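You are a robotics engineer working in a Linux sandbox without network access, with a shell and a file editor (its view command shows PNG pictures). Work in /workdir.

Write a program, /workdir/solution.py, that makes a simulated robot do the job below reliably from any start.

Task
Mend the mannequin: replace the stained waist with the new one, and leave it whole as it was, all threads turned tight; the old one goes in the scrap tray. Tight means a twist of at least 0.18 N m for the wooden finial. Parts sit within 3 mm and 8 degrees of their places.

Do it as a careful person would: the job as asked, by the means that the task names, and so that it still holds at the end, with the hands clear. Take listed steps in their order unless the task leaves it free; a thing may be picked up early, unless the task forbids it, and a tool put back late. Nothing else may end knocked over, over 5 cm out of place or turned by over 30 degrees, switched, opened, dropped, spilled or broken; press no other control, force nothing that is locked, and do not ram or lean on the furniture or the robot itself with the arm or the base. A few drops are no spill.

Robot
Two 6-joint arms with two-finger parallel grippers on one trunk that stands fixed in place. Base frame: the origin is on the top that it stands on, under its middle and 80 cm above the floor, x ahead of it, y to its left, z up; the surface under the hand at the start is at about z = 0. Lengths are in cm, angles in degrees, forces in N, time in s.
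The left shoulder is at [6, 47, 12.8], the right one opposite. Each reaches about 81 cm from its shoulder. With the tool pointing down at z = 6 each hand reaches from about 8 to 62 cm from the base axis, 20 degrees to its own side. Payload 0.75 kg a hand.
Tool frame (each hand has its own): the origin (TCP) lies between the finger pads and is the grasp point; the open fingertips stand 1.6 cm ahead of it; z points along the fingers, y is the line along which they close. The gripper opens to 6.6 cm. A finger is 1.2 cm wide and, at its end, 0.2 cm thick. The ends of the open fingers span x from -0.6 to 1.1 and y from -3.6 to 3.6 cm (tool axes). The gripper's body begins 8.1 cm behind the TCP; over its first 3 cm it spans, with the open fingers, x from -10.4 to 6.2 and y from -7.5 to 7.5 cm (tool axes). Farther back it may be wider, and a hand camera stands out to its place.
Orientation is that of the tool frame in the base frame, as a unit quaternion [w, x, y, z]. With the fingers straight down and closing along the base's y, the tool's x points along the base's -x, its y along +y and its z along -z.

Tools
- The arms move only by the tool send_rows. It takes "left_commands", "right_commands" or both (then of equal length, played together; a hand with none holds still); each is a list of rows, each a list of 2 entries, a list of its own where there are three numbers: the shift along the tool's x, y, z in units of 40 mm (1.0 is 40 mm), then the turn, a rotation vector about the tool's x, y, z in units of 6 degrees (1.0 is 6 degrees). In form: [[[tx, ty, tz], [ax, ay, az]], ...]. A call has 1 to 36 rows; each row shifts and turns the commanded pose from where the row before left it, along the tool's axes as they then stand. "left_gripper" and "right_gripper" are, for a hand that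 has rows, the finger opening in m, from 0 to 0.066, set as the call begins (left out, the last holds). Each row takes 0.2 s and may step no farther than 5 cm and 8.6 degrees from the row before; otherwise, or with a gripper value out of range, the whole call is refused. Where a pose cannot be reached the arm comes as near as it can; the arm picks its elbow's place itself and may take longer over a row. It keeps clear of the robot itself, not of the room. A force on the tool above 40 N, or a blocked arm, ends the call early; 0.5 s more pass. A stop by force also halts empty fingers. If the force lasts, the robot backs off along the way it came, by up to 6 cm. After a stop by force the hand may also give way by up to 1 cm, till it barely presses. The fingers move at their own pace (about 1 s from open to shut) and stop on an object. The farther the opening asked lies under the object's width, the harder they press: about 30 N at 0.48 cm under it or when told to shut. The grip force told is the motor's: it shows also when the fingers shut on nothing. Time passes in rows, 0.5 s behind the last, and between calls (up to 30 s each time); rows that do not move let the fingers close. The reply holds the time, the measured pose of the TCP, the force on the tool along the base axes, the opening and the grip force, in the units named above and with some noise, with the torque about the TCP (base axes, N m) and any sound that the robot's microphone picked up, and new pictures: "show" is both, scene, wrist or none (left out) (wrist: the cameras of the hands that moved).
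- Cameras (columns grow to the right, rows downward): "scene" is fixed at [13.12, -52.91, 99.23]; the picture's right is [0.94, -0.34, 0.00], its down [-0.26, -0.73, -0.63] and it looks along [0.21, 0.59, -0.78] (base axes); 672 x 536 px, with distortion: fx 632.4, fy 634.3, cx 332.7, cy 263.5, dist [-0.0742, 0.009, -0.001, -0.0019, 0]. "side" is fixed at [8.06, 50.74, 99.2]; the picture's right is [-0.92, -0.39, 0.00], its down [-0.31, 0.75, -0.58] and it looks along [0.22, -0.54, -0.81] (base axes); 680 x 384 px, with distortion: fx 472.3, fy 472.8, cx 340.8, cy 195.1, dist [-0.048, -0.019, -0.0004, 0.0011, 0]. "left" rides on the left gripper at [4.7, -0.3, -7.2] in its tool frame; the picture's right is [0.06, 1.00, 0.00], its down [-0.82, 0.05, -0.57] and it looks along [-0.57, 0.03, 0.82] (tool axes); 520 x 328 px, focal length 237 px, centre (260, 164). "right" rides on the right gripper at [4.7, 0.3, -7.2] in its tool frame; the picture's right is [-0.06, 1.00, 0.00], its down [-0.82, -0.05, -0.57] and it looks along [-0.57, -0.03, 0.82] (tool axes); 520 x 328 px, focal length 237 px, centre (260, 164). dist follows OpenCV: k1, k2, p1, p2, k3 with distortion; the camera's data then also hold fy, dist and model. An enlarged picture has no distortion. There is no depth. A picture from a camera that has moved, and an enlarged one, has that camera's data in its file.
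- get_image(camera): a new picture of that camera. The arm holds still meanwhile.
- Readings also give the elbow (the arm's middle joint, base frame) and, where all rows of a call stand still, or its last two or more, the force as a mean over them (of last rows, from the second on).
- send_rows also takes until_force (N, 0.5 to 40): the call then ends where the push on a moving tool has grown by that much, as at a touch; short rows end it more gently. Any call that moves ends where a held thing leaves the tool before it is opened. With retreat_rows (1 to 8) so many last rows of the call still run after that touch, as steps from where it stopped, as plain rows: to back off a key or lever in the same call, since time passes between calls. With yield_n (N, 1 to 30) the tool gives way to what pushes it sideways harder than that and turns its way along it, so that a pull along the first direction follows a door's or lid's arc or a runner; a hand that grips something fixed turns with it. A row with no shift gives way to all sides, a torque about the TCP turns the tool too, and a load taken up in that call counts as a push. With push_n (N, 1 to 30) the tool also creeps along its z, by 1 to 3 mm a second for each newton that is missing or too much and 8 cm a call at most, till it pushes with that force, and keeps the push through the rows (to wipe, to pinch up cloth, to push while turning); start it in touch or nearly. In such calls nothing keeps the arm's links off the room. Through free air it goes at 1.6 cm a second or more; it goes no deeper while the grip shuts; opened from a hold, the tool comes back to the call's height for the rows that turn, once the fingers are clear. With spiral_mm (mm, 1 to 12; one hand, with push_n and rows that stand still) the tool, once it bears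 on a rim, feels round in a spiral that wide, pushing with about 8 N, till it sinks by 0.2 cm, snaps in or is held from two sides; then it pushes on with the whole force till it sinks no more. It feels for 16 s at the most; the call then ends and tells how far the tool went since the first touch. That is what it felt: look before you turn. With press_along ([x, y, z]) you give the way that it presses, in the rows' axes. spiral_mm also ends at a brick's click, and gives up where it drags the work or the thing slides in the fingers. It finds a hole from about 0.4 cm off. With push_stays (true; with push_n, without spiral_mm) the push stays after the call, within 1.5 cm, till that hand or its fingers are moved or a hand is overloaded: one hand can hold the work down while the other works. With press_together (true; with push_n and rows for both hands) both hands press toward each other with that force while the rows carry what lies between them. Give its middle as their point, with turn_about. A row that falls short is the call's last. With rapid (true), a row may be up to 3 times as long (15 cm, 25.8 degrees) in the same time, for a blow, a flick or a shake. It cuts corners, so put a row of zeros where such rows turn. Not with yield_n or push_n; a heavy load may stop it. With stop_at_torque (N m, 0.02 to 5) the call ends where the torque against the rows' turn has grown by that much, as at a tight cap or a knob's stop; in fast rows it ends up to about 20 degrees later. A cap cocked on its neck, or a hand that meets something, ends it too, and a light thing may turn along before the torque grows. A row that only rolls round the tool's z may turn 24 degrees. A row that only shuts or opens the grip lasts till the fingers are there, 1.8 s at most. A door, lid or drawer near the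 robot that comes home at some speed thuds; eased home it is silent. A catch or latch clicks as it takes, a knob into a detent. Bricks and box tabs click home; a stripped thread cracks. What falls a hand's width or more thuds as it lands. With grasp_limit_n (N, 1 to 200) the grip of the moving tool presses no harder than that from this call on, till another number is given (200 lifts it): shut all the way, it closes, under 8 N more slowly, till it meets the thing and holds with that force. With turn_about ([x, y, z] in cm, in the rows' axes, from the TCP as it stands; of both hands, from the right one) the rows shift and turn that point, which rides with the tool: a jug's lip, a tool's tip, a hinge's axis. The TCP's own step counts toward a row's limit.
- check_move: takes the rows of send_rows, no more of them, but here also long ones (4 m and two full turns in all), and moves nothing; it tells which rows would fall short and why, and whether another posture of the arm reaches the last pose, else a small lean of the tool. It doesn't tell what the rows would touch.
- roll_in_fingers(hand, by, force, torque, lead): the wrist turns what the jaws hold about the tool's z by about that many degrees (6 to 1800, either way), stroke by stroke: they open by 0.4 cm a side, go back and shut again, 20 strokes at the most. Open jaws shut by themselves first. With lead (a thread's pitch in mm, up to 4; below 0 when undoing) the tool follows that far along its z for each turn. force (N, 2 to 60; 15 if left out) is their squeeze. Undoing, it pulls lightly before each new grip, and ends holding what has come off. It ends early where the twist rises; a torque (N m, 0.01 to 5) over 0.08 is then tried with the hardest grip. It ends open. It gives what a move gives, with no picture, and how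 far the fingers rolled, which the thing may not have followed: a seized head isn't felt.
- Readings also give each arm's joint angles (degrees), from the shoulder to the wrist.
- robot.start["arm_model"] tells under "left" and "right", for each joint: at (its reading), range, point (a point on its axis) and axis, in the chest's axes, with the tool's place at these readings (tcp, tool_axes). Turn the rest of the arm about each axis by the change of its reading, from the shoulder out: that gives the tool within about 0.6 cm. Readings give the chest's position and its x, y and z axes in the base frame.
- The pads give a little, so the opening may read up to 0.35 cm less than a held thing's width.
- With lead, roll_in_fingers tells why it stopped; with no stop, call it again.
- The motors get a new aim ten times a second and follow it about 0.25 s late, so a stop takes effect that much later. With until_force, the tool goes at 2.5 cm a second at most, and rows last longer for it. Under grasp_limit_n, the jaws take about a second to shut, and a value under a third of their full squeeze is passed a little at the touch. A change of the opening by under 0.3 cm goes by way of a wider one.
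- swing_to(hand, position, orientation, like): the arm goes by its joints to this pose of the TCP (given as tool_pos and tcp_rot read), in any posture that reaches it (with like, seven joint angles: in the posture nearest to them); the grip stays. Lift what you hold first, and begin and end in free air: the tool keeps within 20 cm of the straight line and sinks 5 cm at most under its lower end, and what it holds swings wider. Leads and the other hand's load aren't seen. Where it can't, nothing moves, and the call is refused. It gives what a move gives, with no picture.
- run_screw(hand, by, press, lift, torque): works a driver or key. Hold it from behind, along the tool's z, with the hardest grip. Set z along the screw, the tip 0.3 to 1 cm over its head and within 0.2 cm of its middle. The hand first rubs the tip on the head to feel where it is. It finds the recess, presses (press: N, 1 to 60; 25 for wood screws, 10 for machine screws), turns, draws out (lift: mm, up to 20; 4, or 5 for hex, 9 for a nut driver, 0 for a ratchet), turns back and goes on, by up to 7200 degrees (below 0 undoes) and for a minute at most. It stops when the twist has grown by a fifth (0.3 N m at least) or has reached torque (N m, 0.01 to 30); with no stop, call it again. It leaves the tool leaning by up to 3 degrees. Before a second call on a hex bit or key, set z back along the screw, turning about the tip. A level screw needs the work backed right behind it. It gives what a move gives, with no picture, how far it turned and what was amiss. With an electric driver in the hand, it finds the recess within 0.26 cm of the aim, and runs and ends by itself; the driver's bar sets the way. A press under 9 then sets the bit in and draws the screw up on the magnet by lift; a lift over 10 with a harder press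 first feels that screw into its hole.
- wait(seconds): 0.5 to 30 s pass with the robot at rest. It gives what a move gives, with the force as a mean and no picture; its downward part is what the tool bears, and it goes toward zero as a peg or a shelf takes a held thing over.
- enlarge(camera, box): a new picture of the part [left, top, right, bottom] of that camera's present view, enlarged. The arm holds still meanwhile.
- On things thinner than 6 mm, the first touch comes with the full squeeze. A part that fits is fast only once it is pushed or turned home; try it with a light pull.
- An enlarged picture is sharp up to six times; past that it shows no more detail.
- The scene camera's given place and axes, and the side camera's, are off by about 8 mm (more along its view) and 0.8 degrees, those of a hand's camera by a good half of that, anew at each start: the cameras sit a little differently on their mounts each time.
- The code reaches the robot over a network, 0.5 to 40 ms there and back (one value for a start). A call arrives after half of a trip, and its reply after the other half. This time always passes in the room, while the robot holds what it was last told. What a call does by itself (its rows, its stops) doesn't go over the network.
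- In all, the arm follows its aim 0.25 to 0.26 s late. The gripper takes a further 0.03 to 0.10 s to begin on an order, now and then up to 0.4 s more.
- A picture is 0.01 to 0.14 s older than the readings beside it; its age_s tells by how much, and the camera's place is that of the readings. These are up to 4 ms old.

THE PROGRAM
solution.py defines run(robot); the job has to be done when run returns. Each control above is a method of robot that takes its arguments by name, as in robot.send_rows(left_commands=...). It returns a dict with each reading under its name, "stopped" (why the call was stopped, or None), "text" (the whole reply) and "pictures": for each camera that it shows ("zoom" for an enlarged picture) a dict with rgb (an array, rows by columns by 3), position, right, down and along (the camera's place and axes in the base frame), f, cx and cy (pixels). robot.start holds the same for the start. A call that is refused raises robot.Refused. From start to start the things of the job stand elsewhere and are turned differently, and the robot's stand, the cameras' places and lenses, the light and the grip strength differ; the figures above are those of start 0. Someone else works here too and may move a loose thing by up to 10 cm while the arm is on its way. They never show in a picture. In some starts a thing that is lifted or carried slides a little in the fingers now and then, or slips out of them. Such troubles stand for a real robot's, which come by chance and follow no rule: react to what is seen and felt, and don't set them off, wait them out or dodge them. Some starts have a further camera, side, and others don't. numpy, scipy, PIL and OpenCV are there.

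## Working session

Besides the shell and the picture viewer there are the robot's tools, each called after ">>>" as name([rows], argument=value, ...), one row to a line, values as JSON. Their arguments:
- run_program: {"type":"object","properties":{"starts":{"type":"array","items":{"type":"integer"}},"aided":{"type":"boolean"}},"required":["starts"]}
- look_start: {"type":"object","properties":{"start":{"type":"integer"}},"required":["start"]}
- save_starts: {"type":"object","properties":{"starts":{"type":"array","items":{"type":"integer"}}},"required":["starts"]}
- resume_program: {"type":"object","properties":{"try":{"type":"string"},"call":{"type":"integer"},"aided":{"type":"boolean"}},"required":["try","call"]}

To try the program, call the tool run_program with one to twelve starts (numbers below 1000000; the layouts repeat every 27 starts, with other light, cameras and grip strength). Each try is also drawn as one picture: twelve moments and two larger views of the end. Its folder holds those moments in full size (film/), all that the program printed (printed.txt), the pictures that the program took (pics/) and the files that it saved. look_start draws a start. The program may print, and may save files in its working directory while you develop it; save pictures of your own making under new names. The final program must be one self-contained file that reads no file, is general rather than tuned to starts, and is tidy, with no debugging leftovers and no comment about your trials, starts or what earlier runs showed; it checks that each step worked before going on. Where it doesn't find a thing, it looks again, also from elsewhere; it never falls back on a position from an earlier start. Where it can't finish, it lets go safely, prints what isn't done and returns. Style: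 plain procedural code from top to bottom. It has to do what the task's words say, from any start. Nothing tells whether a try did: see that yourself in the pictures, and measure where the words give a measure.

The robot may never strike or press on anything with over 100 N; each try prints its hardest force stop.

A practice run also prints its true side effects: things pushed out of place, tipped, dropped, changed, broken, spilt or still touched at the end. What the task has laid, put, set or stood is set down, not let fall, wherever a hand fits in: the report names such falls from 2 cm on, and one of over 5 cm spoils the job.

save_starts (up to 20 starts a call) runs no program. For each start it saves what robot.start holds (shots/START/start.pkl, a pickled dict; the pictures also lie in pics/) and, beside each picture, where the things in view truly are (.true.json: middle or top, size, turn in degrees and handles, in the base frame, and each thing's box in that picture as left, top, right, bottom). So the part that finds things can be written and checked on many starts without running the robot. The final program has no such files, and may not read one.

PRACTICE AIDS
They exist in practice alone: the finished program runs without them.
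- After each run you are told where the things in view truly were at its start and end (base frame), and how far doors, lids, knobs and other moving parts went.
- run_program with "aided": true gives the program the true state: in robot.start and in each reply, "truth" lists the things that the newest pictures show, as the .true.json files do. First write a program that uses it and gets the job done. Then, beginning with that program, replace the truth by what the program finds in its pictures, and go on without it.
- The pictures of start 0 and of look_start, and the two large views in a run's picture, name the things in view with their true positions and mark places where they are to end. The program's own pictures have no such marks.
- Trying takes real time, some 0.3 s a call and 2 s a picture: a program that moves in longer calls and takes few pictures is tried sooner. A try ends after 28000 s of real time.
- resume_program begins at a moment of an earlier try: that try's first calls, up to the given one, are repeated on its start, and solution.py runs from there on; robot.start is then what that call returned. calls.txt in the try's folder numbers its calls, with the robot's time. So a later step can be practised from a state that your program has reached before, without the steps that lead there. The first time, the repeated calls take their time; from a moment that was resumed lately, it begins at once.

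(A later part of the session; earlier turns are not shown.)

```bash
cd /workdir && cat dev/p6_look.py
```

```text
# ---------------------------------------------------------------- looking

CAMERAS = {}  # for each fixed camera, the correction to its given pose
POOR, FAIR, GOOD = 0.3, 0.42, 0.55  # shares of a thing's lines that a picture shows
LOOSE = ["tray", "stained waist", "new waist", "bust", "shoulder", "neck", "finial"]


def middle_of(name):
    return (14 if name == "stand" else SHAPES[name]["size"][2] / 2) * UP


def in_hand(hand):
    """The fingers and what they hold, as solids that may hide other things."""
    arm, tool = ARMS[hand], tool_of(hand)
    held = [(SHAPES[arm["held"][0]], tool @ arm["held"][1])] if arm["held"] else []
    return [({"opening": arm["opening"]}, tool)] + held


def take_view(robot, camera):
    view = view_of(note(robot.get_image(camera=camera))["pictures"][camera])
    if camera in ARMS:
        view["frame"], view["white"] = tool_of(camera) @ ARMS[camera]["mount"], ARMS[camera]["white"]
    else:
        view["frame"] = CAMERAS[camera] @ view["frame"]
        view["white"] = table_white(view)
    return view


def enlarged(robot, camera, view, point, radius):
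    """A closer picture of what lies round a point of the camera's view."""
    middle, half = project(view, point), max(45, radius * pixels_per_cm(view, point))
    corners = np.clip([middle - half, middle + half], 0, view["size"])
    picture = robot.enlarge(camera=camera, box=[int(value) for value in corners.ravel()])["pictures"]["zoom"]
    return {**view_of(picture), "white": view["white"], "frame": view["frame"]}


def calibrate(robot, hand):
    """Finds how the hand's camera sits on its mount, from where it shows the fingers against the table."""
    arm, side = ARMS[hand], SIDE[hand]
    for place, bearing in (([24, 38 * side, 33], -25), ([30, 40 * side, 35], -40), ([22, 38 * side, 18], -15)):
        travel(robot, hand, tool_pose(place, bearing * side, 0))
        view = {**take_view(robot, hand), "frame": arm["mount"]}
        frame, score, _ = locate([view], [(fingers(arm["opening"]), np.eye(4))], [np.eye(4)],
                                 [0.6, 0.6, 0.6, 0.3, 0.3, 0.3], (0, 0, 0), tries=60, rivals=5)
        if score > 0.78:
            arm["mount"] = inverse(frame) @ arm["mount"]
            return
    raise Setback("the " + hand + " camera does not show its fingers")


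def likely_places(view, name):
    """The places on the table where the view shows a patch of a thing's colour and size, the best first."""
    known = np.zeros(view["size"][::-1], np.uint8)
    for shape, frame in solids(name):
        if "rings" in shape:
            pixels = project(view, carry(frame, skin(shape) * [1.1, 1.1, 1])).round().astype(np.int32)
            cv2.fillConvexPoly(known, cv2.convexHull(pixels), 1)
    circle = np.array([turn([0, 0, angle])[:, 0] for angle in range(0, 360, 15)])
    far_side = np.outer(circle @ (TABLE.mean(0) - view["frame"][:3, 3]) > 0, UP)
    worth = []
    for shape, place in body_of(name):
        if "colour" in shape:
            length, depth, height = shape["size"]
            colours = colour_map(view, shape["colour"]) * (1 - known)
            worth.append(0)
            for radius, weight in ((0.4 * depth, 0.3), (0.85 * depth, 0.7), (length + 0.6, -0.7)):
                pixels = project(view, TABLE[:, None] + carry(place, radius * circle + height * far_side))
                worth[-1] += weight * (sample(colours, pixels) * in_picture(view, pixels)).mean(1)
    worth, places = cv2.GaussianBlur(np.mean(worth, 0).reshape(TABLE_GRID), (0, 0), 0.8).ravel(), []
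    while worth.max() > 0.15 and len(places) < 4:
        places.append(TABLE[np.argmax(worth)])
        worth[np.linalg.norm(TABLE - places[-1], axis=1) < length + 3] = 0
    return places


def faced_by_tape(view, name, frame):
    """The pose with its front where the black tape is; None unless the view shows the tape or the plain back."""
    frame = frame @ FLIP if carry(inverse(frame), view["frame"][:3, 3])[1] > 0 else frame
    points, directions, kinds, _ = body_lines(view, body_of(name), frame, solids(name), 0.15)
    tape = kinds == TAPE
    if tape.sum() < 8:
        return None
    pixels, tangents = line_pixels(view, frame, points[tape], directions[tape])
    scale = pixels_per_cm(view, carry(frame, middle_of(name)))
    offsets, normals, strength = line_evidence(view, pixels, tangents, kinds[tape], scale, int(0.3 * scale) + 2)
    if np.median(strength.max(1)) > 0.7:
        return frame
    cloth = sample(colour_map(view, "cloth"), pixels[:, None] + offsets[:, None] * normals[:, None])
    return frame @ FLIP if np.median(cloth, 0).min() > 0.5 else None


def find_front(robot, name):
    """Looks at a broad side of a thing with a hand's camera, to tell its front from its back."""
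    frame, middle = THINGS[name], carry(THINGS[name], middle_of(name))
    tools = [tool_pose(middle, yaw_of(frame) + side + aside, lean) @ pose([5, 0, -14])
             for aside in (0, 35, -35) for lean in (35, 15) for side in (90, -90)]
    for _ in range(3):
        try:
            hand, tool = best_pose(SIDE, tools)
            tools = [other for other in tools if other is not tool]
            make_room_for(robot, hand)
            travel(robot, hand, tool)
        except Setback:
            continue
        view = take_view(robot, hand)
        seen, score, _ = locate([view], body_of(name), [frame], [1.2, 1.2, 1, 3, 3, 5], middle_of(name),
                                solids(name) + in_hand(hand))
        faced = faced_by_tape(view, name, seen) if score > POOR else None
        if faced is not None:
            THINGS[name] = frame if faced[:3, 0] @ frame[:3, 0] > 0 else frame @ FLIP
            return
    forget(name)
    raise Setback("the front of the " + name + " cannot be told from its back")


def spot(robot, camera, name, tilts):
    """Searches a camera's view for a thing that is tipped by one of the tilts; gives a score, its pose and the view."""
    view, best = take_view(robot, camera), (0, None, None)
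    radius, play = {"stand": (18, 1.2), "tray": (14, 2)}.get(name, (8.5, 1))
    for place in likely_places(view, name):
        close = enlarged(robot, camera, view, place + middle_of(name), radius)
        for tilt in tilts:
            yaws = [0] if name == "finial" and not tilt else range(0, 180 if name == "tray" else 360, 15)
            priors = [upright(*place, yaw) @ (tipped(name, tilt) if tilt else np.eye(4)) for yaw in yaws]
            loll = 1 if tilt % 180 == 0 else 6
            frame, score, _ = locate([close], body_of(name), priors, [play, play, 0.6, loll, loll, 6], middle_of(name),
                                     solids(name), tries=4, rivals=4)
            best = max(best, (score - (0.06 if tilt else 0), frame, close), key=lambda entry: entry[0])
        if best[0] > GOOD:
            break
    return best


def find(robot, name):
    """Searches the table for a thing: with the fixed cameras, then from above with the hands' cameras."""
    overviews = [(hand, tool_pose([x, 18 * side, 38], bearing * side, 5))
                 for x, bearing in ((22, -30), (38, -75)) for hand, side in SIDE.items()]
    tilts = {"stand": [0], "tray": [0], "finial": [0, 90], "shoulder": [0, 108, -108, 180]}.get(name, [0, 94, -94, 180])
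    best = (0, None, None)
    for camera, tool in [(camera, None) for camera in CAMERAS] + overviews:
        if best[0] > (GOOD if tool is None else FAIR):
            break
        make_room_for(robot, camera)
        if tool is not None:
            travel(robot, camera, tool)
        best = max(best, spot(robot, camera, name, tilts), key=lambda entry: entry[0])
    score, frame, close = best
    if score < 0.36:
        raise Setback("the " + name + " is nowhere to be seen")
    if not has_fallen(frame):
        faced = frame if name in ("tray", "finial", "stained waist") else faced_by_tape(close, name, frame)
        frame = levelled(frame if faced is None else faced, middle_of(name))
    lowest = carry(frame, skin(SHAPES[name]))[:, 2].min() if name in SEAT else frame[2, 3]
    sight = carry(frame, middle_of(name)) - close["frame"][:3, 3]
    THINGS[name] = shifted(frame, sight * (np.clip(lowest, 0, 1 if name in SEAT else 0) - lowest) / sight[2])
    if not has_fallen(frame) and faced is None:
        find_front(robot, name)


def register_cameras(robot):
    """Corrects the fixed cameras' poses so that they all show the stand in the same place."""
    for camera in CAMERAS:
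        stand = THINGS["stand"]
        close = enlarged(robot, camera, take_view(robot, camera), carry(stand, middle_of("stand")), 18)
        seen, score, _ = locate([close], body_of("stand"), [stand], [1.5, 1.5, 1.5, 0.6, 0.6, 1], middle_of("stand"))
        if score > POOR:
            CAMERAS[camera] = stand @ inverse(seen) @ CAMERAS[camera]


def bare_table(robot):
    """For each place on the table, how far round it the fixed cameras show nothing but the bare top."""
    make_room_for(robot, None)
    bare = np.zeros(len(TABLE), bool)
    for camera in CAMERAS:
        view = take_view(robot, camera)
        pixels, eye = project(view, TABLE[None]), view["frame"][:3, 3]
        shown = in_picture(view, pixels[0])
        for hand, arm in ARMS.items():
            points, radii = arm_balls(hand, arm["joints"])
            shown &= np.all(np.linalg.norm(np.cross(unit(TABLE - eye)[:, None], points - eye), axis=-1) > radii + 1, 1)
        bare |= shown & (sample(cv2.medianBlur(colour_map(view, "bare"), 5), pixels)[0] > 0.4)
    grid = np.pad(bare.reshape(TABLE_GRID), 1).astype(np.uint8)
    return cv2.distanceTransform(grid, cv2.DIST_L2, 5)[1:-1, 1:-1].ravel()


def look_at_stand(robot, hand, without=None):
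    """Corrects the arm's error from where its camera shows the mannequin, but for one part; gives the view."""
    arm, stand, view, tool = ARMS[hand], THINGS["stand"], take_view(robot, hand), tool_of(hand)
    slopes = np.stack([offset(tool_of(hand, 0.01 * axis), tool) / 0.01 for axis in np.eye(9)], 1)
    doubt = arm["doubt"] + np.diag(ERROR_DRIFT ** 2)
    expected = slopes @ doubt @ slopes.T
    spread = np.sqrt(np.diag(expected)) + np.repeat([0.2, 0.6], 3)
    body = body_of("stand", without)
    others = solids("stand") + in_hand(hand) + ([(SHAPES[without], frame_of(without))] if without else [])
    seen, score, noise = locate([view], body, [stand], spread, carry(inverse(stand), tool[:3, 3]), others)
    if POOR < score < 0.5 and spread[:3].max() < 1:
        elsewhere, better, _ = locate([view], body, [stand], [2.5, 2.5, 0.3, 1, 1, 8], middle_of("stand"), others,
                                      tries=80)
        if better > score + 0.04 and gap(elsewhere, seen)[0] > 1:
            raise Setback("the mannequin has been moved")
    if score <= POOR:
        raise Setback("the mannequin is not where it was")
    gain = doubt @ slopes.T @ np.linalg.inv(expected + noise + np.diag(np.repeat([0.03, 0.2], 3) ** 2))
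    arm["error"] = arm["error"] + gain @ offset(stand @ inverse(seen) @ tool, tool)
    arm["doubt"] = doubt - gain @ slopes @ doubt
    view["frame"] = stand @ inverse(seen) @ view["frame"]
    return view


def measure_height(robot, hand, name):
    """Measures how high a part sits on the post; gives its height above its seat."""
    view = look_at_stand(robot, hand, name)
    seen, score, _ = locate([view], body_of(name), [frame_of(name)], [0.06, 0.06, 0.4, 0.7, 0.7, 2], middle_of(name),
                            solids(name) + in_hand(hand))
    if score < FAIR:
        forget(name)
        raise Setback("the " + name + " is not where it was on the post")
    STACK[name] = seen[2, 3] - THINGS["stand"][2, 3]
    return STACK[name] - SEAT[name]


def look_at(robot, hand, name, spread=0.8):
    """Brings the hand's knowledge of a thing's pose up to date."""
    if name in STACK:
        look_at_stand(robot, hand)
        return
    view = take_view(robot, hand)
    seen, score, _ = locate([view], body_of(name), [THINGS[name]], np.array([1, 1, 0.8, 2, 2, 6]) * spread,
                            middle_of(name), solids(name) + in_hand(hand))
    if score < FAIR or abs(tilt_of(seen) - tilt_of(THINGS[name])) > 8:
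        forget(name)
        raise Setback("the " + name + " is not where it was")
    THINGS[name] = seen if has_fallen(seen) else levelled(seen, middle_of(name))


def look_in_hand(robot, hand):
    """Measures how the held part sits between the fingers, where it may have slid or swung."""
    arm = ARMS[hand]
    name, place = arm["held"]
    view, pivot = {**take_view(robot, hand), "frame": arm["mount"]}, carry(inverse(place), PAD)
    others = [({"opening": arm["opening"]}, np.eye(4))]
    best = locate([view], body_of(name), [place], [0.3, 0.1, 0.3, 1.5, 4, 1.5], pivot, others)
    if best[1] < GOOD:
        swung = [stepped(place, np.array([0, 0, 0, 0, angle, 0]), PAD) for angle in range(-45, 46, 15)]
        wide = locate([view], body_of(name), swung, [0.8, 0.15, 0.8, 2, 6, 2], pivot, others, tries=12, rivals=5)
        best = max(best, wide, key=lambda fit: fit[1])
    if best[1] < FAIR or arm["opening"] < 1:
        raise Setback("the " + name + " is not in the hand")
    arm["held"] = name, best[0]


def acquaint(robot, hand):
    """Lets the arm learn its error by looking at the mannequin from two sides, first from afar."""
    arm, place = ARMS[hand], THINGS["stand"][:3, 3]
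    arm["doubt"], looks = np.diag(ERROR_SPREAD ** 2), 0
    make_room_for(robot, hand)
    for side, asides in ((1, (35, 50, 20)), (-1, (35, 50, 20)), (1, (0, 15, -15)), (-1, (65, 50, 80))):
        bearings = heading(place - shoulder_of(hand)) + side * np.array(asides)
        distance, height, leans = (10, 22, (32, 45, 20)) if looks else (15, 27, (20, 10, 32))
        tools = [tool_pose(place + turn([0, 0, bearing]) @ [-distance, 0, height], bearing, lean)
                 for lean in leans for bearing in bearings]
        try:
            travel(robot, hand, best_pose([hand], tools)[1])
            look_at_stand(robot, hand)
            looks += 1
        except Setback:
            continue
        if looks == 2:
            return
    raise Setback("the " + hand + " camera does not show the mannequin")


def find_stand(robot):
    """Finds the stand, and brings the cameras and the arms into agreement about its place."""
    before = THINGS.get("stand")
    find(robot, "stand")
    if before is None:
        register_cameras(robot)
    elif np.all(gap(THINGS["stand"], before) < [1, 4]):
        THINGS["stand"] = before
    for hand in SIDE:
        acquaint(robot, hand)


def find_on_post(robot, name):
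    """Looks whether a part is on the post, above the others."""
    top = max(height + SHAPES[part]["size"][2] for part, height in STACK.items())
    if name not in SEAT or abs(top - SEAT[name]) > 1:
        return False
    priors = [shifted(THINGS["stand"], height * UP) for height in np.arange(SEAT[name], POST_TOP, 0.8)]
    for camera in CAMERAS:
        close = enlarged(robot, camera, take_view(robot, camera), carry(THINGS["stand"], 20 * UP), 13)
        seen, score, _ = locate([close], body_of(name), priors, [0.2, 0.2, 0.3, 1, 1, 2], middle_of(name), solids(),
                                tries=4)
        if score > FAIR and np.linalg.norm(seen[:2, 3] - THINGS["stand"][:2, 3]) < 0.8:
            STACK[name] = seen[2, 3] - THINGS["stand"][2, 3]
            return True
    return False


def sits_backward(robot, name):
    """Whether the fixed cameras agree that a section on the post has its front to the back."""
    verdicts = []
    for camera in CAMERAS:
        close = enlarged(robot, camera, take_view(robot, camera), carry(frame_of(name), middle_of(name)), 8.5)
        seen, score, _ = locate([close], body_of("stand"), [THINGS["stand"]], [0.4, 0.4, 0.4, 0.6, 0.6, 1],
                                middle_of("stand"))
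        faced = faced_by_tape(close, name, seen @ pose(STACK[name] * UP)) if score > POOR else None
        verdicts += [] if faced is None else [faced[:3, 0] @ seen[:3, 0] < 0]
    return bool(verdicts) and all(verdicts)


def take_stock(robot):
    """Searches for all that is missing from its place; gives the map of the bare table."""
    bare = bare_table(robot)
    for name in LOOSE:
        if name in THINGS and bare[np.argmin(np.linalg.norm(TABLE - THINGS[name][:3, 3], axis=1))] > 1.1:
            forget(name)
    for name in LOOSE:
        if name not in THINGS and name not in STACK and not find_on_post(robot, name):
            find(robot, name)
    return bare
```

```bash
cd /workdir && cat dev/p7_job.py; cat dev/x.py; cat dev/e13.py
```

```text
# ---------------------------------------------------------------- taking and setting parts

GRIP_FORCE, LOOSE_GRIP = 20, 6
PECKS = [(0.12, 0), (0.26, 0), (0, 0), (0.12, 0.16), (0.12, -0.16), (0.4, 0), (-0.14, 0),
         (0.26, 0.12), (0.26, -0.12), (0, 0.12), (0, -0.12), (0.12, 0.32), (0.12, -0.32)]


def approach(robot, hand, name, grip):
    """Brings the open fingers round a part, looking at it on the way."""
    make_room_for(robot, hand)
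    travel(robot, hand, backed(frame_of(name) @ grip, HOVER))
    look_at(robot, hand, name)
    if not usable([(hand, 1, grip)], frame_of(name), obstacles(name)):
        raise Setback("the " + name + " has to be taken from another side")
    for distance in (HOVER - 1, 3.5):
        glide(robot, hand, backed(frame_of(name) @ grip, distance))
    look_at(robot, hand, name, 0.3)
    settle(robot, hand, frame_of(name) @ grip, 1)


def grasp(robot, hand, name, force):
    """Shuts the fingers on a part; gives its pose in the tool's frame, midway between them."""
    place = inverse(tool_of(hand)) @ frame_of(name)
    line = PAD + np.outer(np.arange(-4, 4, 0.02), [0, 1, 0])
    inside = line[contains(SHAPES[name], carry(inverse(place), line), 0), 1]
    set_grip(robot, hand, 0, force)
    if not len(inside) or abs(ARMS[hand]["opening"] - np.ptp(inside)) > 0.7:
        forget(name)
        raise Setback("the fingers did not close on the " + name)
    return shifted(place, [0, -inside.mean(), 0])


def holding(hand, frame):
    """The tool's pose that puts the held part at this pose."""
    return frame @ inverse(ARMS[hand]["held"][1])


def part_pose(hand):
    return tool_of(hand) @ ARMS[hand]["held"][1]


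def lift(robot, hand):
    """Draws the held part straight up, off the post or the table."""
    frame = part_pose(hand)
    if over_post(frame) and tilt_of(frame) < 8:
        frame = upright(*THINGS["stand"][:2, 3], frame[2, 3], yaw_of(frame))
    if raised(frame)[2, 3] > frame[2, 3] + 1:
        for higher in [shifted(frame, UP)] + between(shifted(frame, UP), raised(frame), 4):
            glide(robot, hand, holding(hand, higher), 0.8)


def take_up(robot, hand, name):
    """Grips the part that is between the fingers and lifts it."""
    ARMS[hand]["held"] = name, grasp(robot, hand, name, GRIP_FORCE)
    forget(name)
    lift(robot, hand)
    look_in_hand(robot, hand)


def lower(robot, hand, goal, heights, limit=5):
    """Lowers the held part through these heights above the goal till it bears on something with that force.

    Gives the height that it came to and whether it bears."""
    arm, pushes = ARMS[hand], []
    for height in heights:
        sag = arm["sag"]
        glide(robot, hand, holding(hand, shifted(goal, height * UP)), 0.8)
        push, lag = arm["force"][2], part_pose(hand)[2, 3] - goal[2, 3] - height
        if pushes and lag > (0.15 if push > np.median(pushes) + limit else 0.09 * max(limit, 5)):
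            arm["sag"] = sag
            send(robot, hand, [shifted(arm["aim"], lag * UP)])
            return height + lag, True
        pushes.append(push)
    return part_pose(hand)[2, 3] - goal[2, 3], False


def draw_back(robot, hand):
    tool = tool_of(hand)
    for opening, distance in ((min(FULLY_OPEN, ARMS[hand]["opening"] + 1.6), 2.5), (FULLY_OPEN, HOVER)):
        set_grip(robot, hand, opening)
        glide(robot, hand, backed(tool, distance))


def release(robot, hand):
    """Lets go of the held part where it stands and draws the hand back."""
    name, frame = ARMS[hand]["held"][0], part_pose(hand)
    if over_post(frame):
        STACK[name] = frame[2, 3] - THINGS["stand"][2, 3]
    elif not has_fallen(frame):
        THINGS[name] = levelled(frame, middle_of(name))
    ARMS[hand]["held"] = None
    draw_back(robot, hand)


def put_down(robot, hand, goal):
    """Sets the held part on the table or in the tray."""
    name = ARMS[hand]["held"][0]
    travel(robot, hand, holding(hand, raised(goal)))
    look_in_hand(robot, hand)
    height, _ = lower(robot, hand, goal, np.r_[6, np.arange(4.6, 1, -0.7), np.arange(0.7, -1.8, -0.4)])
    if height > 1.2:
        raise Setback("something is in the way of the " + name)
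    release(robot, hand)
    if name in THINGS:
        look_at(robot, hand, name)


def sight_post(robot, hand, goal):
    """Looks at the post past the held part, from the one side and from the other."""
    above = holding(hand, raised(goal))
    along, across = unit(above[:3, 2] * [1, 1, 0]), above[:3, 1]
    for side in (1, -1):
        ways = [(7, 8.5 * side), (3, 7 * side), (0, 6.5 * side), (5, -8 * side)]
        travel(robot, hand, best_pose([hand], [shifted(above, aside * across - back * along - UP) for back, aside in ways])[1])
        look_at_stand(robot, hand)


def thread_on(robot, hand, goal):
    """Tries the held part on the stud, here and there, till it goes over it; gives its height above the goal."""
    name, entry = ARMS[hand]["held"][0], POST_TOP - goal[2, 3]
    sight_post(robot, hand, goal)
    travel(robot, hand, holding(hand, raised(goal)))
    along, across = unit(tool_of(hand)[:3, 2] * [1, 1, 0]), tool_of(hand)[:3, 1]
    for ahead, aside in PECKS:
        look_in_hand(robot, hand)
        if name == "finial":
            glide(robot, hand, holding(hand, shifted(goal, (entry + 2) * UP)))
            look_at_stand(robot, hand)
        heights = entry + np.array([1.3, 0.7, 0.3, 0, -0.25, -0.5])
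        height, _ = lower(robot, hand, shifted(goal, ahead * along + aside * across), heights, 4)
        if height < entry - 0.28:
            return height
        glide(robot, hand, holding(hand, raised(goal)))
    raise Setback("the " + name + " does not go onto the post")


def put_on_post(robot, hand, goal):
    """Guides the held part down the post to its seat; where it jams, it is eased back and held more loosely."""
    name = ARMS[hand]["held"][0]
    height = thread_on(robot, hand, goal)
    for _ in range(4):
        steps = height - np.r_[0.5:3:0.5, 3.5:16:1]
        height, jammed = lower(robot, hand, goal, steps[steps > 0.7], 11)
        if not jammed or height < 1.5:
            break
        height = min(height + 1.2, POST_TOP - 0.4 - goal[2, 3])
        glide(robot, hand, holding(hand, shifted(goal, height * UP)), 0.4, learn=False)
        set_grip(robot, hand, 0, LOOSE_GRIP)
        look_in_hand(robot, hand)
    else:
        raise Setback("the " + name + " jams on the post")
    lower(robot, hand, goal, np.arange(height - 0.3, -0.3 if name == "finial" else -0.6, -0.3))
    release(robot, hand)
    if abs(measure_height(robot, hand, name) + SEAT[name] - goal[2, 3]) < 0.3:
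        STACK[name] = goal[2, 3]


def move(robot, name, goals, bare):
    """Takes a part to one of the goals, or to a place on the table from where it can go on."""
    (hand, _, grip), goal = plan_righting(name, bare) if has_fallen(frame_of(name)) else plan_leg(name, goals, bare)
    approach(robot, hand, name, grip)
    take_up(robot, hand, name)
    (put_on_post if over_post(goal) else put_down)(robot, hand, goal)


def put_aside(robot, hand):
    """Sets the held part down on a free place of the table, upright if the grip allows it."""
    lift(robot, hand)
    frame = part_pose(hand)
    rest(robot, hand)
    (name, place), bare = ARMS[hand]["held"], bare_table(robot)
    for tilt in (0, 30, -30, 90, -90, 180):
        rating, _, goal = plan_parking(name, [(hand, 1, inverse(place))], [], frame[:3, 3], bare, tipped(name, tilt))
        if rating:
            return put_down(robot, hand, goal)
    raise Setback("there is no place for the " + name)


# ---------------------------------------------------------------- the finial's thread

THREAD_LENGTH = 0.6
TURNING_OPEN = 4.6
LIGHT_GRIP, HARD_GRIP = 10, 200
SEATED_TORQUE, TIGHT_TORQUE = 0.12, 0.25


def finial_grip(bearing):
    return tool_pose(frame_of("finial")[:3, 3] + GRIP_HEIGHT["finial"] * UP, bearing, 20)


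def reach_for_finial(robot):
    """Brings the hand that can swing round the finial best to it; gives the hand, its bearing and half its swing."""
    choices, blocks = [], obstacles("finial")
    for hand in SIDE:
        middle = heading(THINGS["stand"][:3, 3] - shoulder_of(hand))
        for half in range(20, 66, 5):
            tools = [finial_grip(middle + share * half) for share in (-1, -0.5, 0, 0.5, 1)]
            rating = ease(hand, tools + [backed(tools[2], HOVER)], blocks)
            choices.append((min(rating, 8) * half + rating, hand, middle, half))
    rating, hand, middle, half = max(choices)
    if rating == 0:
        raise Setback("the finial cannot be reached")
    approach(robot, hand, "finial", inverse(frame_of("finial")) @ finial_grip(middle))
    return hand, middle, half


def sweep(robot, hand, start, end, step=7, rise=0, **options):
    """Swings the hand round the finial's axis."""
    bearings = np.linspace(start, end, int(np.ceil(abs(end - start) / step)) + 1)[1:]
    path = [posture_for(hand, shifted(finial_grip(bearing), rise * UP)) for bearing in bearings]
    return follow(robot, hand, path, **options)


def take_hold(robot, hand, bearing, force):
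    """Swings the open fingers round the finial to this bearing and shuts them."""
    now = bearing + wrap(heading(tool_of(hand)[:3, 2]) - bearing)
    if abs(now - bearing) > 5:
        expect_free(sweep(robot, hand, now, bearing))
    if gap(tool_of(hand), finial_grip(bearing))[0] > 0.2:
        glide(robot, hand, finial_grip(bearing), learn=False)
    if gap(tool_of(hand), finial_grip(bearing))[0] > 0.4:
        settle(robot, hand, finial_grip(bearing), within=0.3)
    grasp(robot, hand, "finial", force)


def stroke(robot, hand, start, end, force, **options):
    """Turns the finial once and lets go, bearing down on it when it goes on; tells whether the torque ended it."""
    take_hold(robot, hand, start, force)
    rise = tool_of(hand)[2, 3] - finial_grip(start)[2, 3] - (0.25 if end < start else 0)
    stopped = sweep(robot, hand, start, end, 3 if force == HARD_GRIP else 7, rise, learn=False, **options)
    set_grip(robot, hand, TURNING_OPEN)
    if stopped and "torque" not in stopped:
        expect_free(stopped)
    return bool(stopped)


def comes_off(robot, hand, bearing):
    """Tries with a light pull whether the finial has left its thread; if so, it stays in the fingers."""
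    take_hold(robot, hand, bearing, 4)
    start, height = tool_of(hand), STACK["finial"]
    glide(robot, hand, shifted(start, 0.5 * UP), 0.3)
    STACK["finial"] += 0.3
    if measure_height(robot, hand, "finial") > height - SEAT["finial"] + 0.2:
        return True
    glide(robot, hand, start, 0.3)
    set_grip(robot, hand, TURNING_OPEN)
    STACK["finial"] = height
    return False


def unscrew(robot):
    """Turns the finial out of its thread and sets it aside."""
    hand, middle, half = reach_for_finial(robot)
    before, rise = 0, measure_height(robot, hand, "finial")
    for batch in range(14):
        if rise < THREAD_LENGTH / 2 and (batch == 0 or rise < before + 0.04):
            stroke(robot, hand, middle - 20, middle + 20, HARD_GRIP)
        for _ in range(4 if rise < THREAD_LENGTH - 0.1 else 2):
            stroke(robot, hand, middle - half, middle + half, LIGHT_GRIP)
        before, rise = rise, measure_height(robot, hand, "finial")
        if rise > THREAD_LENGTH - 0.08 and comes_off(robot, hand, middle):
            take_up(robot, hand, "finial")
            put_aside(robot, hand)
            return
    raise Setback("the finial does not come off")


def screw_on(robot):
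    """Turns the finial down its thread, then tightens it till two strokes in a row end on the torque."""
    hand, middle, half = reach_for_finial(robot)
    rises = [measure_height(robot, hand, "finial")]
    for _ in range(30):
        stopped = any(stroke(robot, hand, middle + half, middle - half, LIGHT_GRIP, stop_at_torque=SEATED_TORQUE)
                      for _ in range(2))
        rises.append(measure_height(robot, hand, "finial"))
        stalled = len(rises) > 3 and rises[-1] > rises[-4] - 0.06
        if rises[-1] < 0.15 and (stopped or stalled):
            break
    else:
        raise Setback("the finial does not go down its thread")
    stops = []
    while stops[-2:] != [True, True]:
        if len(stops) == 16:
            raise Setback("the finial does not get tight")
        stops.append(stroke(robot, hand, middle + 20, middle - 20, HARD_GRIP, stop_at_torque=TIGHT_TORQUE))
        measure_height(robot, hand, "finial")
    draw_back(robot, hand)


# ---------------------------------------------------------------- the job

def survey(robot, _):
    for hand in SIDE:
        set_grip(robot, hand, FULLY_OPEN)
        calibrate(robot, hand)
    find_stand(robot)
    take_stock(robot)


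def take_off(robot, name):
    if name == "finial" and name in STACK:
        unscrew(robot)
    elif name in STACK:
        move(robot, name, [], take_stock(robot))


def scrap(robot, name):
    for _ in range(6):
        forget("tray")
        bare = take_stock(robot)
        if np.all(np.abs(carry(inverse(THINGS["tray"]) @ frame_of(name), middle_of(name))) < [5.5, 4, 3.8]):
            return
        move(robot, name, [THINGS["tray"] @ upright(0, 0, 0.4, yaw) for yaw in range(0, 360, 30)], bare)
    raise Setback("the " + name + " does not get into the tray")


def put_on(robot, name):
    height, yaws = (SEAT[name] + THREAD_LENGTH, range(0, 360, 15)) if name == "finial" else (SEAT[name], [0])
    for _ in range(7):
        bare = take_stock(robot)
        if STACK.get(name, np.inf) > height + 0.3:
            move(robot, name, [THINGS["stand"] @ upright(0, 0, height, yaw) for yaw in yaws], bare)
        elif name == "finial":
            return screw_on(robot)
        elif sits_backward(robot, name):
            move(robot, name, [], bare)
            THINGS[name] = THINGS[name] @ FLIP
            find_front(robot, name)
        else:
            return None
    raise Setback("the " + name + " does not get onto its seat")


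def free_hands(robot):
    """Sets down what the hands hold and takes them aside."""
    note(robot.wait(seconds=3))
    for hand, arm in ARMS.items():
        if arm["held"] and arm["opening"] > 1:
            frame = part_pose(hand)
            seated = over_post(frame) and frame[2, 3] < min(SEAT[arm["held"][0]] + 1.5, POST_TOP - 0.2)
            (release if seated else put_aside)(robot, hand)
        arm["held"] = None
        if room(hand, arm["joints"], obstacles()) < 2:
            draw_back(robot, hand)
        set_grip(robot, hand, FULLY_OPEN)
        if tool_of(hand)[2, 3] < 12:
            follow(robot, hand, [posture_for(hand, tool) for tool in between(tool_of(hand), shifted(tool_of(hand), 8 * UP), 2)])
    make_room_for(robot, None)


def let_go(robot):
    """Frees the hands at the end; a part for which there is no better place is set down where it is."""
    for attempt in range(4):
        try:
            for hand, arm in ARMS.items():
                if arm["held"] and attempt > 1:
                    frame = part_pose(hand)
                    lower(robot, hand, frame, -np.arange(0.5, frame[2, 3] + 2, 0.5))
                    release(robot, hand)
            return free_hands(robot)
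        except (Setback, robot.Refused):
            continue


def persist(robot, step, name):
    """Does a step; after a setback it frees the hands, looks for everything anew and tries again.

    Gives the last setback if the step cannot be done."""
    for attempt in range(6):
        try:
            if attempt:
                free_hands(robot)
            if attempt and step is not survey:
                find_stand(robot)
                take_stock(robot)
            step(robot, name)
            return None
        except (Setback, robot.Refused) as setback:
            trouble = str(setback)
    return trouble


def run(robot):
    STACK.update({name: height for name, height in SEAT.items() if name != "new waist"})
    CAMERAS.update({camera: np.eye(4) for camera in ("scene", "side") if camera in robot.start["pictures"]})
    set_up_arms(robot)
    steps = [(survey, "table", "look over")]
    steps += [(take_off, name, "take off") for name in ("finial", "neck", "shoulder", "bust")]
    steps += [(scrap, "stained waist", "scrap")]
    steps += [(put_on, name, "put on") for name in ("new waist", "bust", "shoulder", "neck", "finial")]
    steps += [(scrap, "stained waist", "check on")]
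    for index, (step, name, _) in enumerate(steps):
        trouble = persist(robot, step, name)
        if trouble:
            let_go(robot)
            print(f"Stopped, as {trouble}. Not done:", ", ".join(f"{verb} the {what}" for _, what, verb in steps[index:]))
            return
    print("The mannequin is mended.")


import pickle,time,sys,traceback
np.set_printoptions(precision=2, suppress=True, linewidth=200)
TRUTH={'t':0}; LOG=[]; CALLS=[0]; OUT=open('log.txt','w'); PICS=[0]
def say(*a): print('[%d t%.0f]'%(CALLS[0],TRUTH['t']),*a,file=OUT,flush=True)
NAMES={'mannequin stand':'stand','hip section':'hip','stained waist':'stained waist','waist':'new waist','bust section':'bust','shoulder section':'shoulder','neck section':'neck','wooden finial':'finial','scrap tray':'tray','spare part board':'board'}
def absorb(r):
    if 't' in r: TRUTH['t']=r['t']
    t=r.get('truth')
    if isinstance(t,dict): t=t['things']
    for e in t or []:
        if 'centre' in e and e['name'] in NAMES:
            n=NAMES[e['name']]; o=TRUTH.get(n)
            if any(A['held'] and A['held'][0]==n for A in ARMS.values()): HELD[n]=CALLS[0]
            if o and o['when']>HELD.get(n,-1) and (np.linalg.norm(np.subtract(o['centre'],e['centre']))>1 or abs(o['tilt']-e['tilt'])>10 or n!='finial' and abs(wrap(o['yaw']-e['yaw']))>6): say('   MOVED',n,'since',o['when'],o['centre'],o['yaw'],'->',e['centre'],e['yaw'],'tilt',e['tilt'])
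            TRUTH[n]=dict(e,when=CALLS[0])
    for A in ARMS.values():
        if A['held']: HELD[A['held'][0]]=CALLS[0]+1
    if r.get('stopped') or 'out of reach' in r.get('text',''): say('   STOPPED',r.get('stopped'),[l for l in r['text'].split('\n') if 'sound' in l or 'reach' in l or 'hear' in l])
    else:
        for l in r.get('text','').split('\n'):
            if any(w in l for w in('sound','thud','click','crack','heard')): say('   >>',l)
    return r
HELD={}; SB=[]
def _init(s,m):
    Exception.__init__(s,m); say('SETBACK',m,[f.name for f in traceback.extract_stack()[:-1] if 'solution' in f.filename and f.name not in('g','run','_run','persist')]); SB.append(m)
    pickle.dump({'log':[],'arms':ARMS,'things':THINGS,'stack':STACK,'cameras':CAMERAS},open('sb%d.pkl'%CALLS[0],'wb'))
Setback.__init__=_init
class Spy:
    def __init__(s,r): s.r=r; s.start=r.start; s.Refused=r.Refused; absorb(r.start)
    def __getattr__(s,n):
        def f(**k): CALLS[0]+=1; return absorb(getattr(s.r,n)(**k))
        return f
def tell(*names): return ' | '.join('%s%s %s y%s t%s'%(n,'' if TRUTH[n]['when']>=CALLS[0]-1 else '(old)',TRUTH[n]['centre'],TRUTH[n]['yaw'],TRUTH[n]['tilt']) for n in names if n in TRUTH)
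def keep(view,tag,**kw): LOG.append(dict(tag=tag,call=CALLS[0],view={k:(v if k!='rgb' else (v-20).astype(np.uint8)) for k,v in view.items() if k!='planes'},**kw))
def save(): pickle.dump({'log':LOG,'arms':ARMS,'things':THINGS,'stack':STACK,'cameras':CAMERAS},open('log.pkl','wb'))
_locate=locate
def locate(views,body,priors,spread,pivot,others=(),**k):
    t=time.process_time(); r=_locate(views,body,priors,spread,pivot,others,**k); f=sys._getframe(1); tag=f.f_code.co_name; L=f.f_locals
    pr=min(priors,key=lambda p:gap(p,r[0])[1]); pv=np.array(pivot,float); name=L.get('name','stand'); who=L.get('hand',L.get('camera'))
    say('   #%d'%len(LOG),tag,who,name,'%.2f'%r[1],carry(r[0],pv)-carry(pr,pv),offset(r[0],pr)[3:].round(1),'%.1fs'%(time.process_time()-t),tell(name) if tag!='look_at_stand' else tell('stand'))
    keep(views[0],tag,body=body,prior=pr,priors=priors,seen=r[0],score=r[1],others=others,spread=spread,pivot=pv,name=name,who=who,truth=dict(TRUTH),joints=ARMS[who]['joints'] if who in ARMS else None)
    return r
_glide=glide
def glide(robot,hand,goal,*a,**k):
    try: _glide(robot,hand,goal,*a,**k)
    finally:
        A=ARMS[hand]; say('      glide',sys._getframe(1).f_code.co_name,'z%.1f'%goal[2,3],offset(tool_of(hand),goal)[:3],'%.1f'%gap(tool_of(hand),goal)[1],'F',A['force'],'g',A['opening'])
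def _traced(name,show=lambda a,r:r):
    f=globals()[name]
    def g(*a,**k):
        r=f(*a,**k); say(name,*[x for x in a if isinstance(x,str)],'->',show(a,r)); return r
    globals()[name]=g
_traced('find',lambda a,r:(THINGS[a[1]][:3,3],round(yaw_of(THINGS[a[1]])),tell(a[1])))
_traced('plan_leg',lambda a,r:(r[0][0],round(np.degrees(np.arccos(-r[0][2][2,2]))),r[1][:3,3],round(yaw_of(r[1]))))
_traced('grasp',lambda a,r:ARMS[a[1]]['opening'])
_traced('acquaint',lambda a,r:ARMS[a[1]]['error'])
_traced('faced_by_tape',lambda a,r:None if r is None else round(yaw_of(r)))
_traced('stroke',lambda a,r:(r,a[4],round(a[3]-a[2])))
_traced('measure_height',lambda a,r:(round(r,2),tell(a[2],'stand')))
_traced('lower',lambda a,r:(round(r[0],2),r[1]))
for _n in('comes_off','reach_for_finial','find_on_post','thread_on'): _traced(_n)
_sweep=sweep
def sweep(robot,hand,start,end,*a,**k):
    r=_sweep(robot,hand,start,end,*a,**k); A=ARMS[hand]
    if a: say('      sweep',round(wrap(heading(tool_of(hand)[:3,2])-start)),'t6 %.2f'%(A['torque']@A['read'][:3,2]),'Tz',A['torque'][2],'F',A['force'],'g',A['opening'],'rise %.2f'%a[1],offset(tool_of(hand),finial_grip(heading(tool_of(hand)[:3,2])))[:3])
    return r
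_persist=persist
def persist(robot,step,name):
    pickle.dump({'log':[],'arms':ARMS,'things':THINGS,'stack':STACK,'cameras':CAMERAS},open('st%d.pkl'%CALLS[0],'wb'))
    say('STEP',step.__name__,name); return _persist(robot,step,name)
_run=run
def run(robot):
    try: _run(Spy(robot))
    except Exception: say(traceback.format_exc()); print(traceback.format_exc()[-300:])
    print(len(SB),'setbacks:',*dict.fromkeys(SB),sep=' | '); save()

DROP={'finial','neck','shoulder','bust','stained waist'}
_take_up=take_up
def take_up(robot,hand,name):
    _take_up(robot,hand,name)
    if name not in DROP: return
    DROP.discard(name); g=np.random.default_rng(int(abs(THINGS['stand'][0,3])*1000)+len(DROP)); A=ARMS[hand]; F=part_pose(hand)
    if name in('finial','neck') or name=='shoulder' and g.random()<.5:
        a=g.uniform(0,6.3); goal=shifted(F,g.uniform(2,7)*np.array([np.cos(a),np.sin(a),0]))
        glide(robot,hand,holding(hand,goal))
    else:
        rest(robot,hand); bare=bare_table(robot)
        for t in g.permutation([70,-70,85,-85]):
            r,_,goal=plan_parking(name,[(hand,1,inverse(A['held'][1]))],[],F[:3,3],bare,shifted(tipped(name,t),6*UP))
            if r: break
        travel(robot,hand,holding(hand,goal))
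    set_grip(robot,hand,FULLY_OPEN); glide(robot,hand,backed(tool_of(hand),4)); set_grip(robot,hand,0,20); say('DROPPED',name,goal[:3,3])
    look_in_hand(robot,hand)
def stand_up(robot,name):
    for _ in range(6):
        bare=take_stock(robot); say('STATE',tell(name),'believed',frame_of(name)[:3,3],round(tilt_of(frame_of(name))))
        if not has_fallen(frame_of(name)): return
        move(robot,name,[],bare)
    raise Setback('still down')
_traced('plan_righting',lambda a,r:(r[0][0],r[1][:3,3],round(tilt_of(r[1]))))
def _run(robot):
    STACK.update({name: height for name, height in SEAT.items() if name != "new waist"})
    CAMERAS.update({camera: np.eye(4) for camera in ("scene", "side") if camera in robot.start["pictures"]})
    set_up_arms(robot)
    steps=[(survey,'table')]+[(s,n) for n in('finial','neck','shoulder','bust') for s in(take_off,stand_up)]+[(scrap,'stained waist')]
    for step,name in steps:
        t=persist(robot,step,name)
        if t: print('GAVE UP',step.__name__,name,t); let_go(robot); return
    print('all stood up')
```

```bash
cd /workdir && ls runs | tail -20; grep -n -E "SETBACK|STEP|DROPPED|STATE|plan_righting|^.*find " runs/023_start132/log.txt | cut -c1-260 | head -60
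```

```text
019_start115
019_start119
019_start121
019_start122
019_start123
019_start124
019_start125
019_start126
019_start127
019_start128
019_start129
020_start122
021_start122
022_start122
023_start125
023_start130
023_start131
023_start132
023_start133
023_start134
1:[0 t0] STEP survey table
6:[10 t14] find stand -> (array([31.57, -5.24,  0.  ]), -90, 'stand [32.0, -4.0, 13.0] y-90.0 t0')
17:[28 t52] find tray -> (array([35.74, 17.03,  0.  ]), 90, 'tray(old) [36.0, 18.0, 1.5] y-90.0 t0')
26:[32 t64] find new waist -> (array([ 22.38, -18.59,   0.  ]), -161, 'new waist [22.9, -17.3, 2.0] y-161.0 t0')
27:[32 t64] STEP take_off finial
140:[146 t366] SETBACK the arm was stopped: out of reach ['take_off', 'unscrew', 'take_up', 'glide', 'glide', 'expect_free']
144:[153 t383] SETBACK the finial is not in the hand ['free_hands', 'put_aside', 'put_down', 'look_in_hand']
147:[160 t402] SETBACK the finial is not in the hand ['free_hands', 'put_aside', 'put_down', 'look_in_hand']
150:[167 t422] SETBACK the finial is not in the hand ['free_hands', 'put_aside', 'put_down', 'look_in_hand']
153:[174 t442] SETBACK the finial is not in the hand ['free_hands', 'put_aside', 'put_down', 'look_in_hand']
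156:[181 t462] SETBACK the finial is not in the hand ['free_hands', 'put_aside', 'put_down', 'look_in_hand']
159:[188 t481] SETBACK the finial is not in the hand ['let_go', 'free_hands', 'put_aside', 'put_down', 'look_in_hand']
162:[195 t501] SETBACK the finial is not in the hand ['let_go', 'free_hands', 'put_aside', 'put_down', 'look_in_hand']
```

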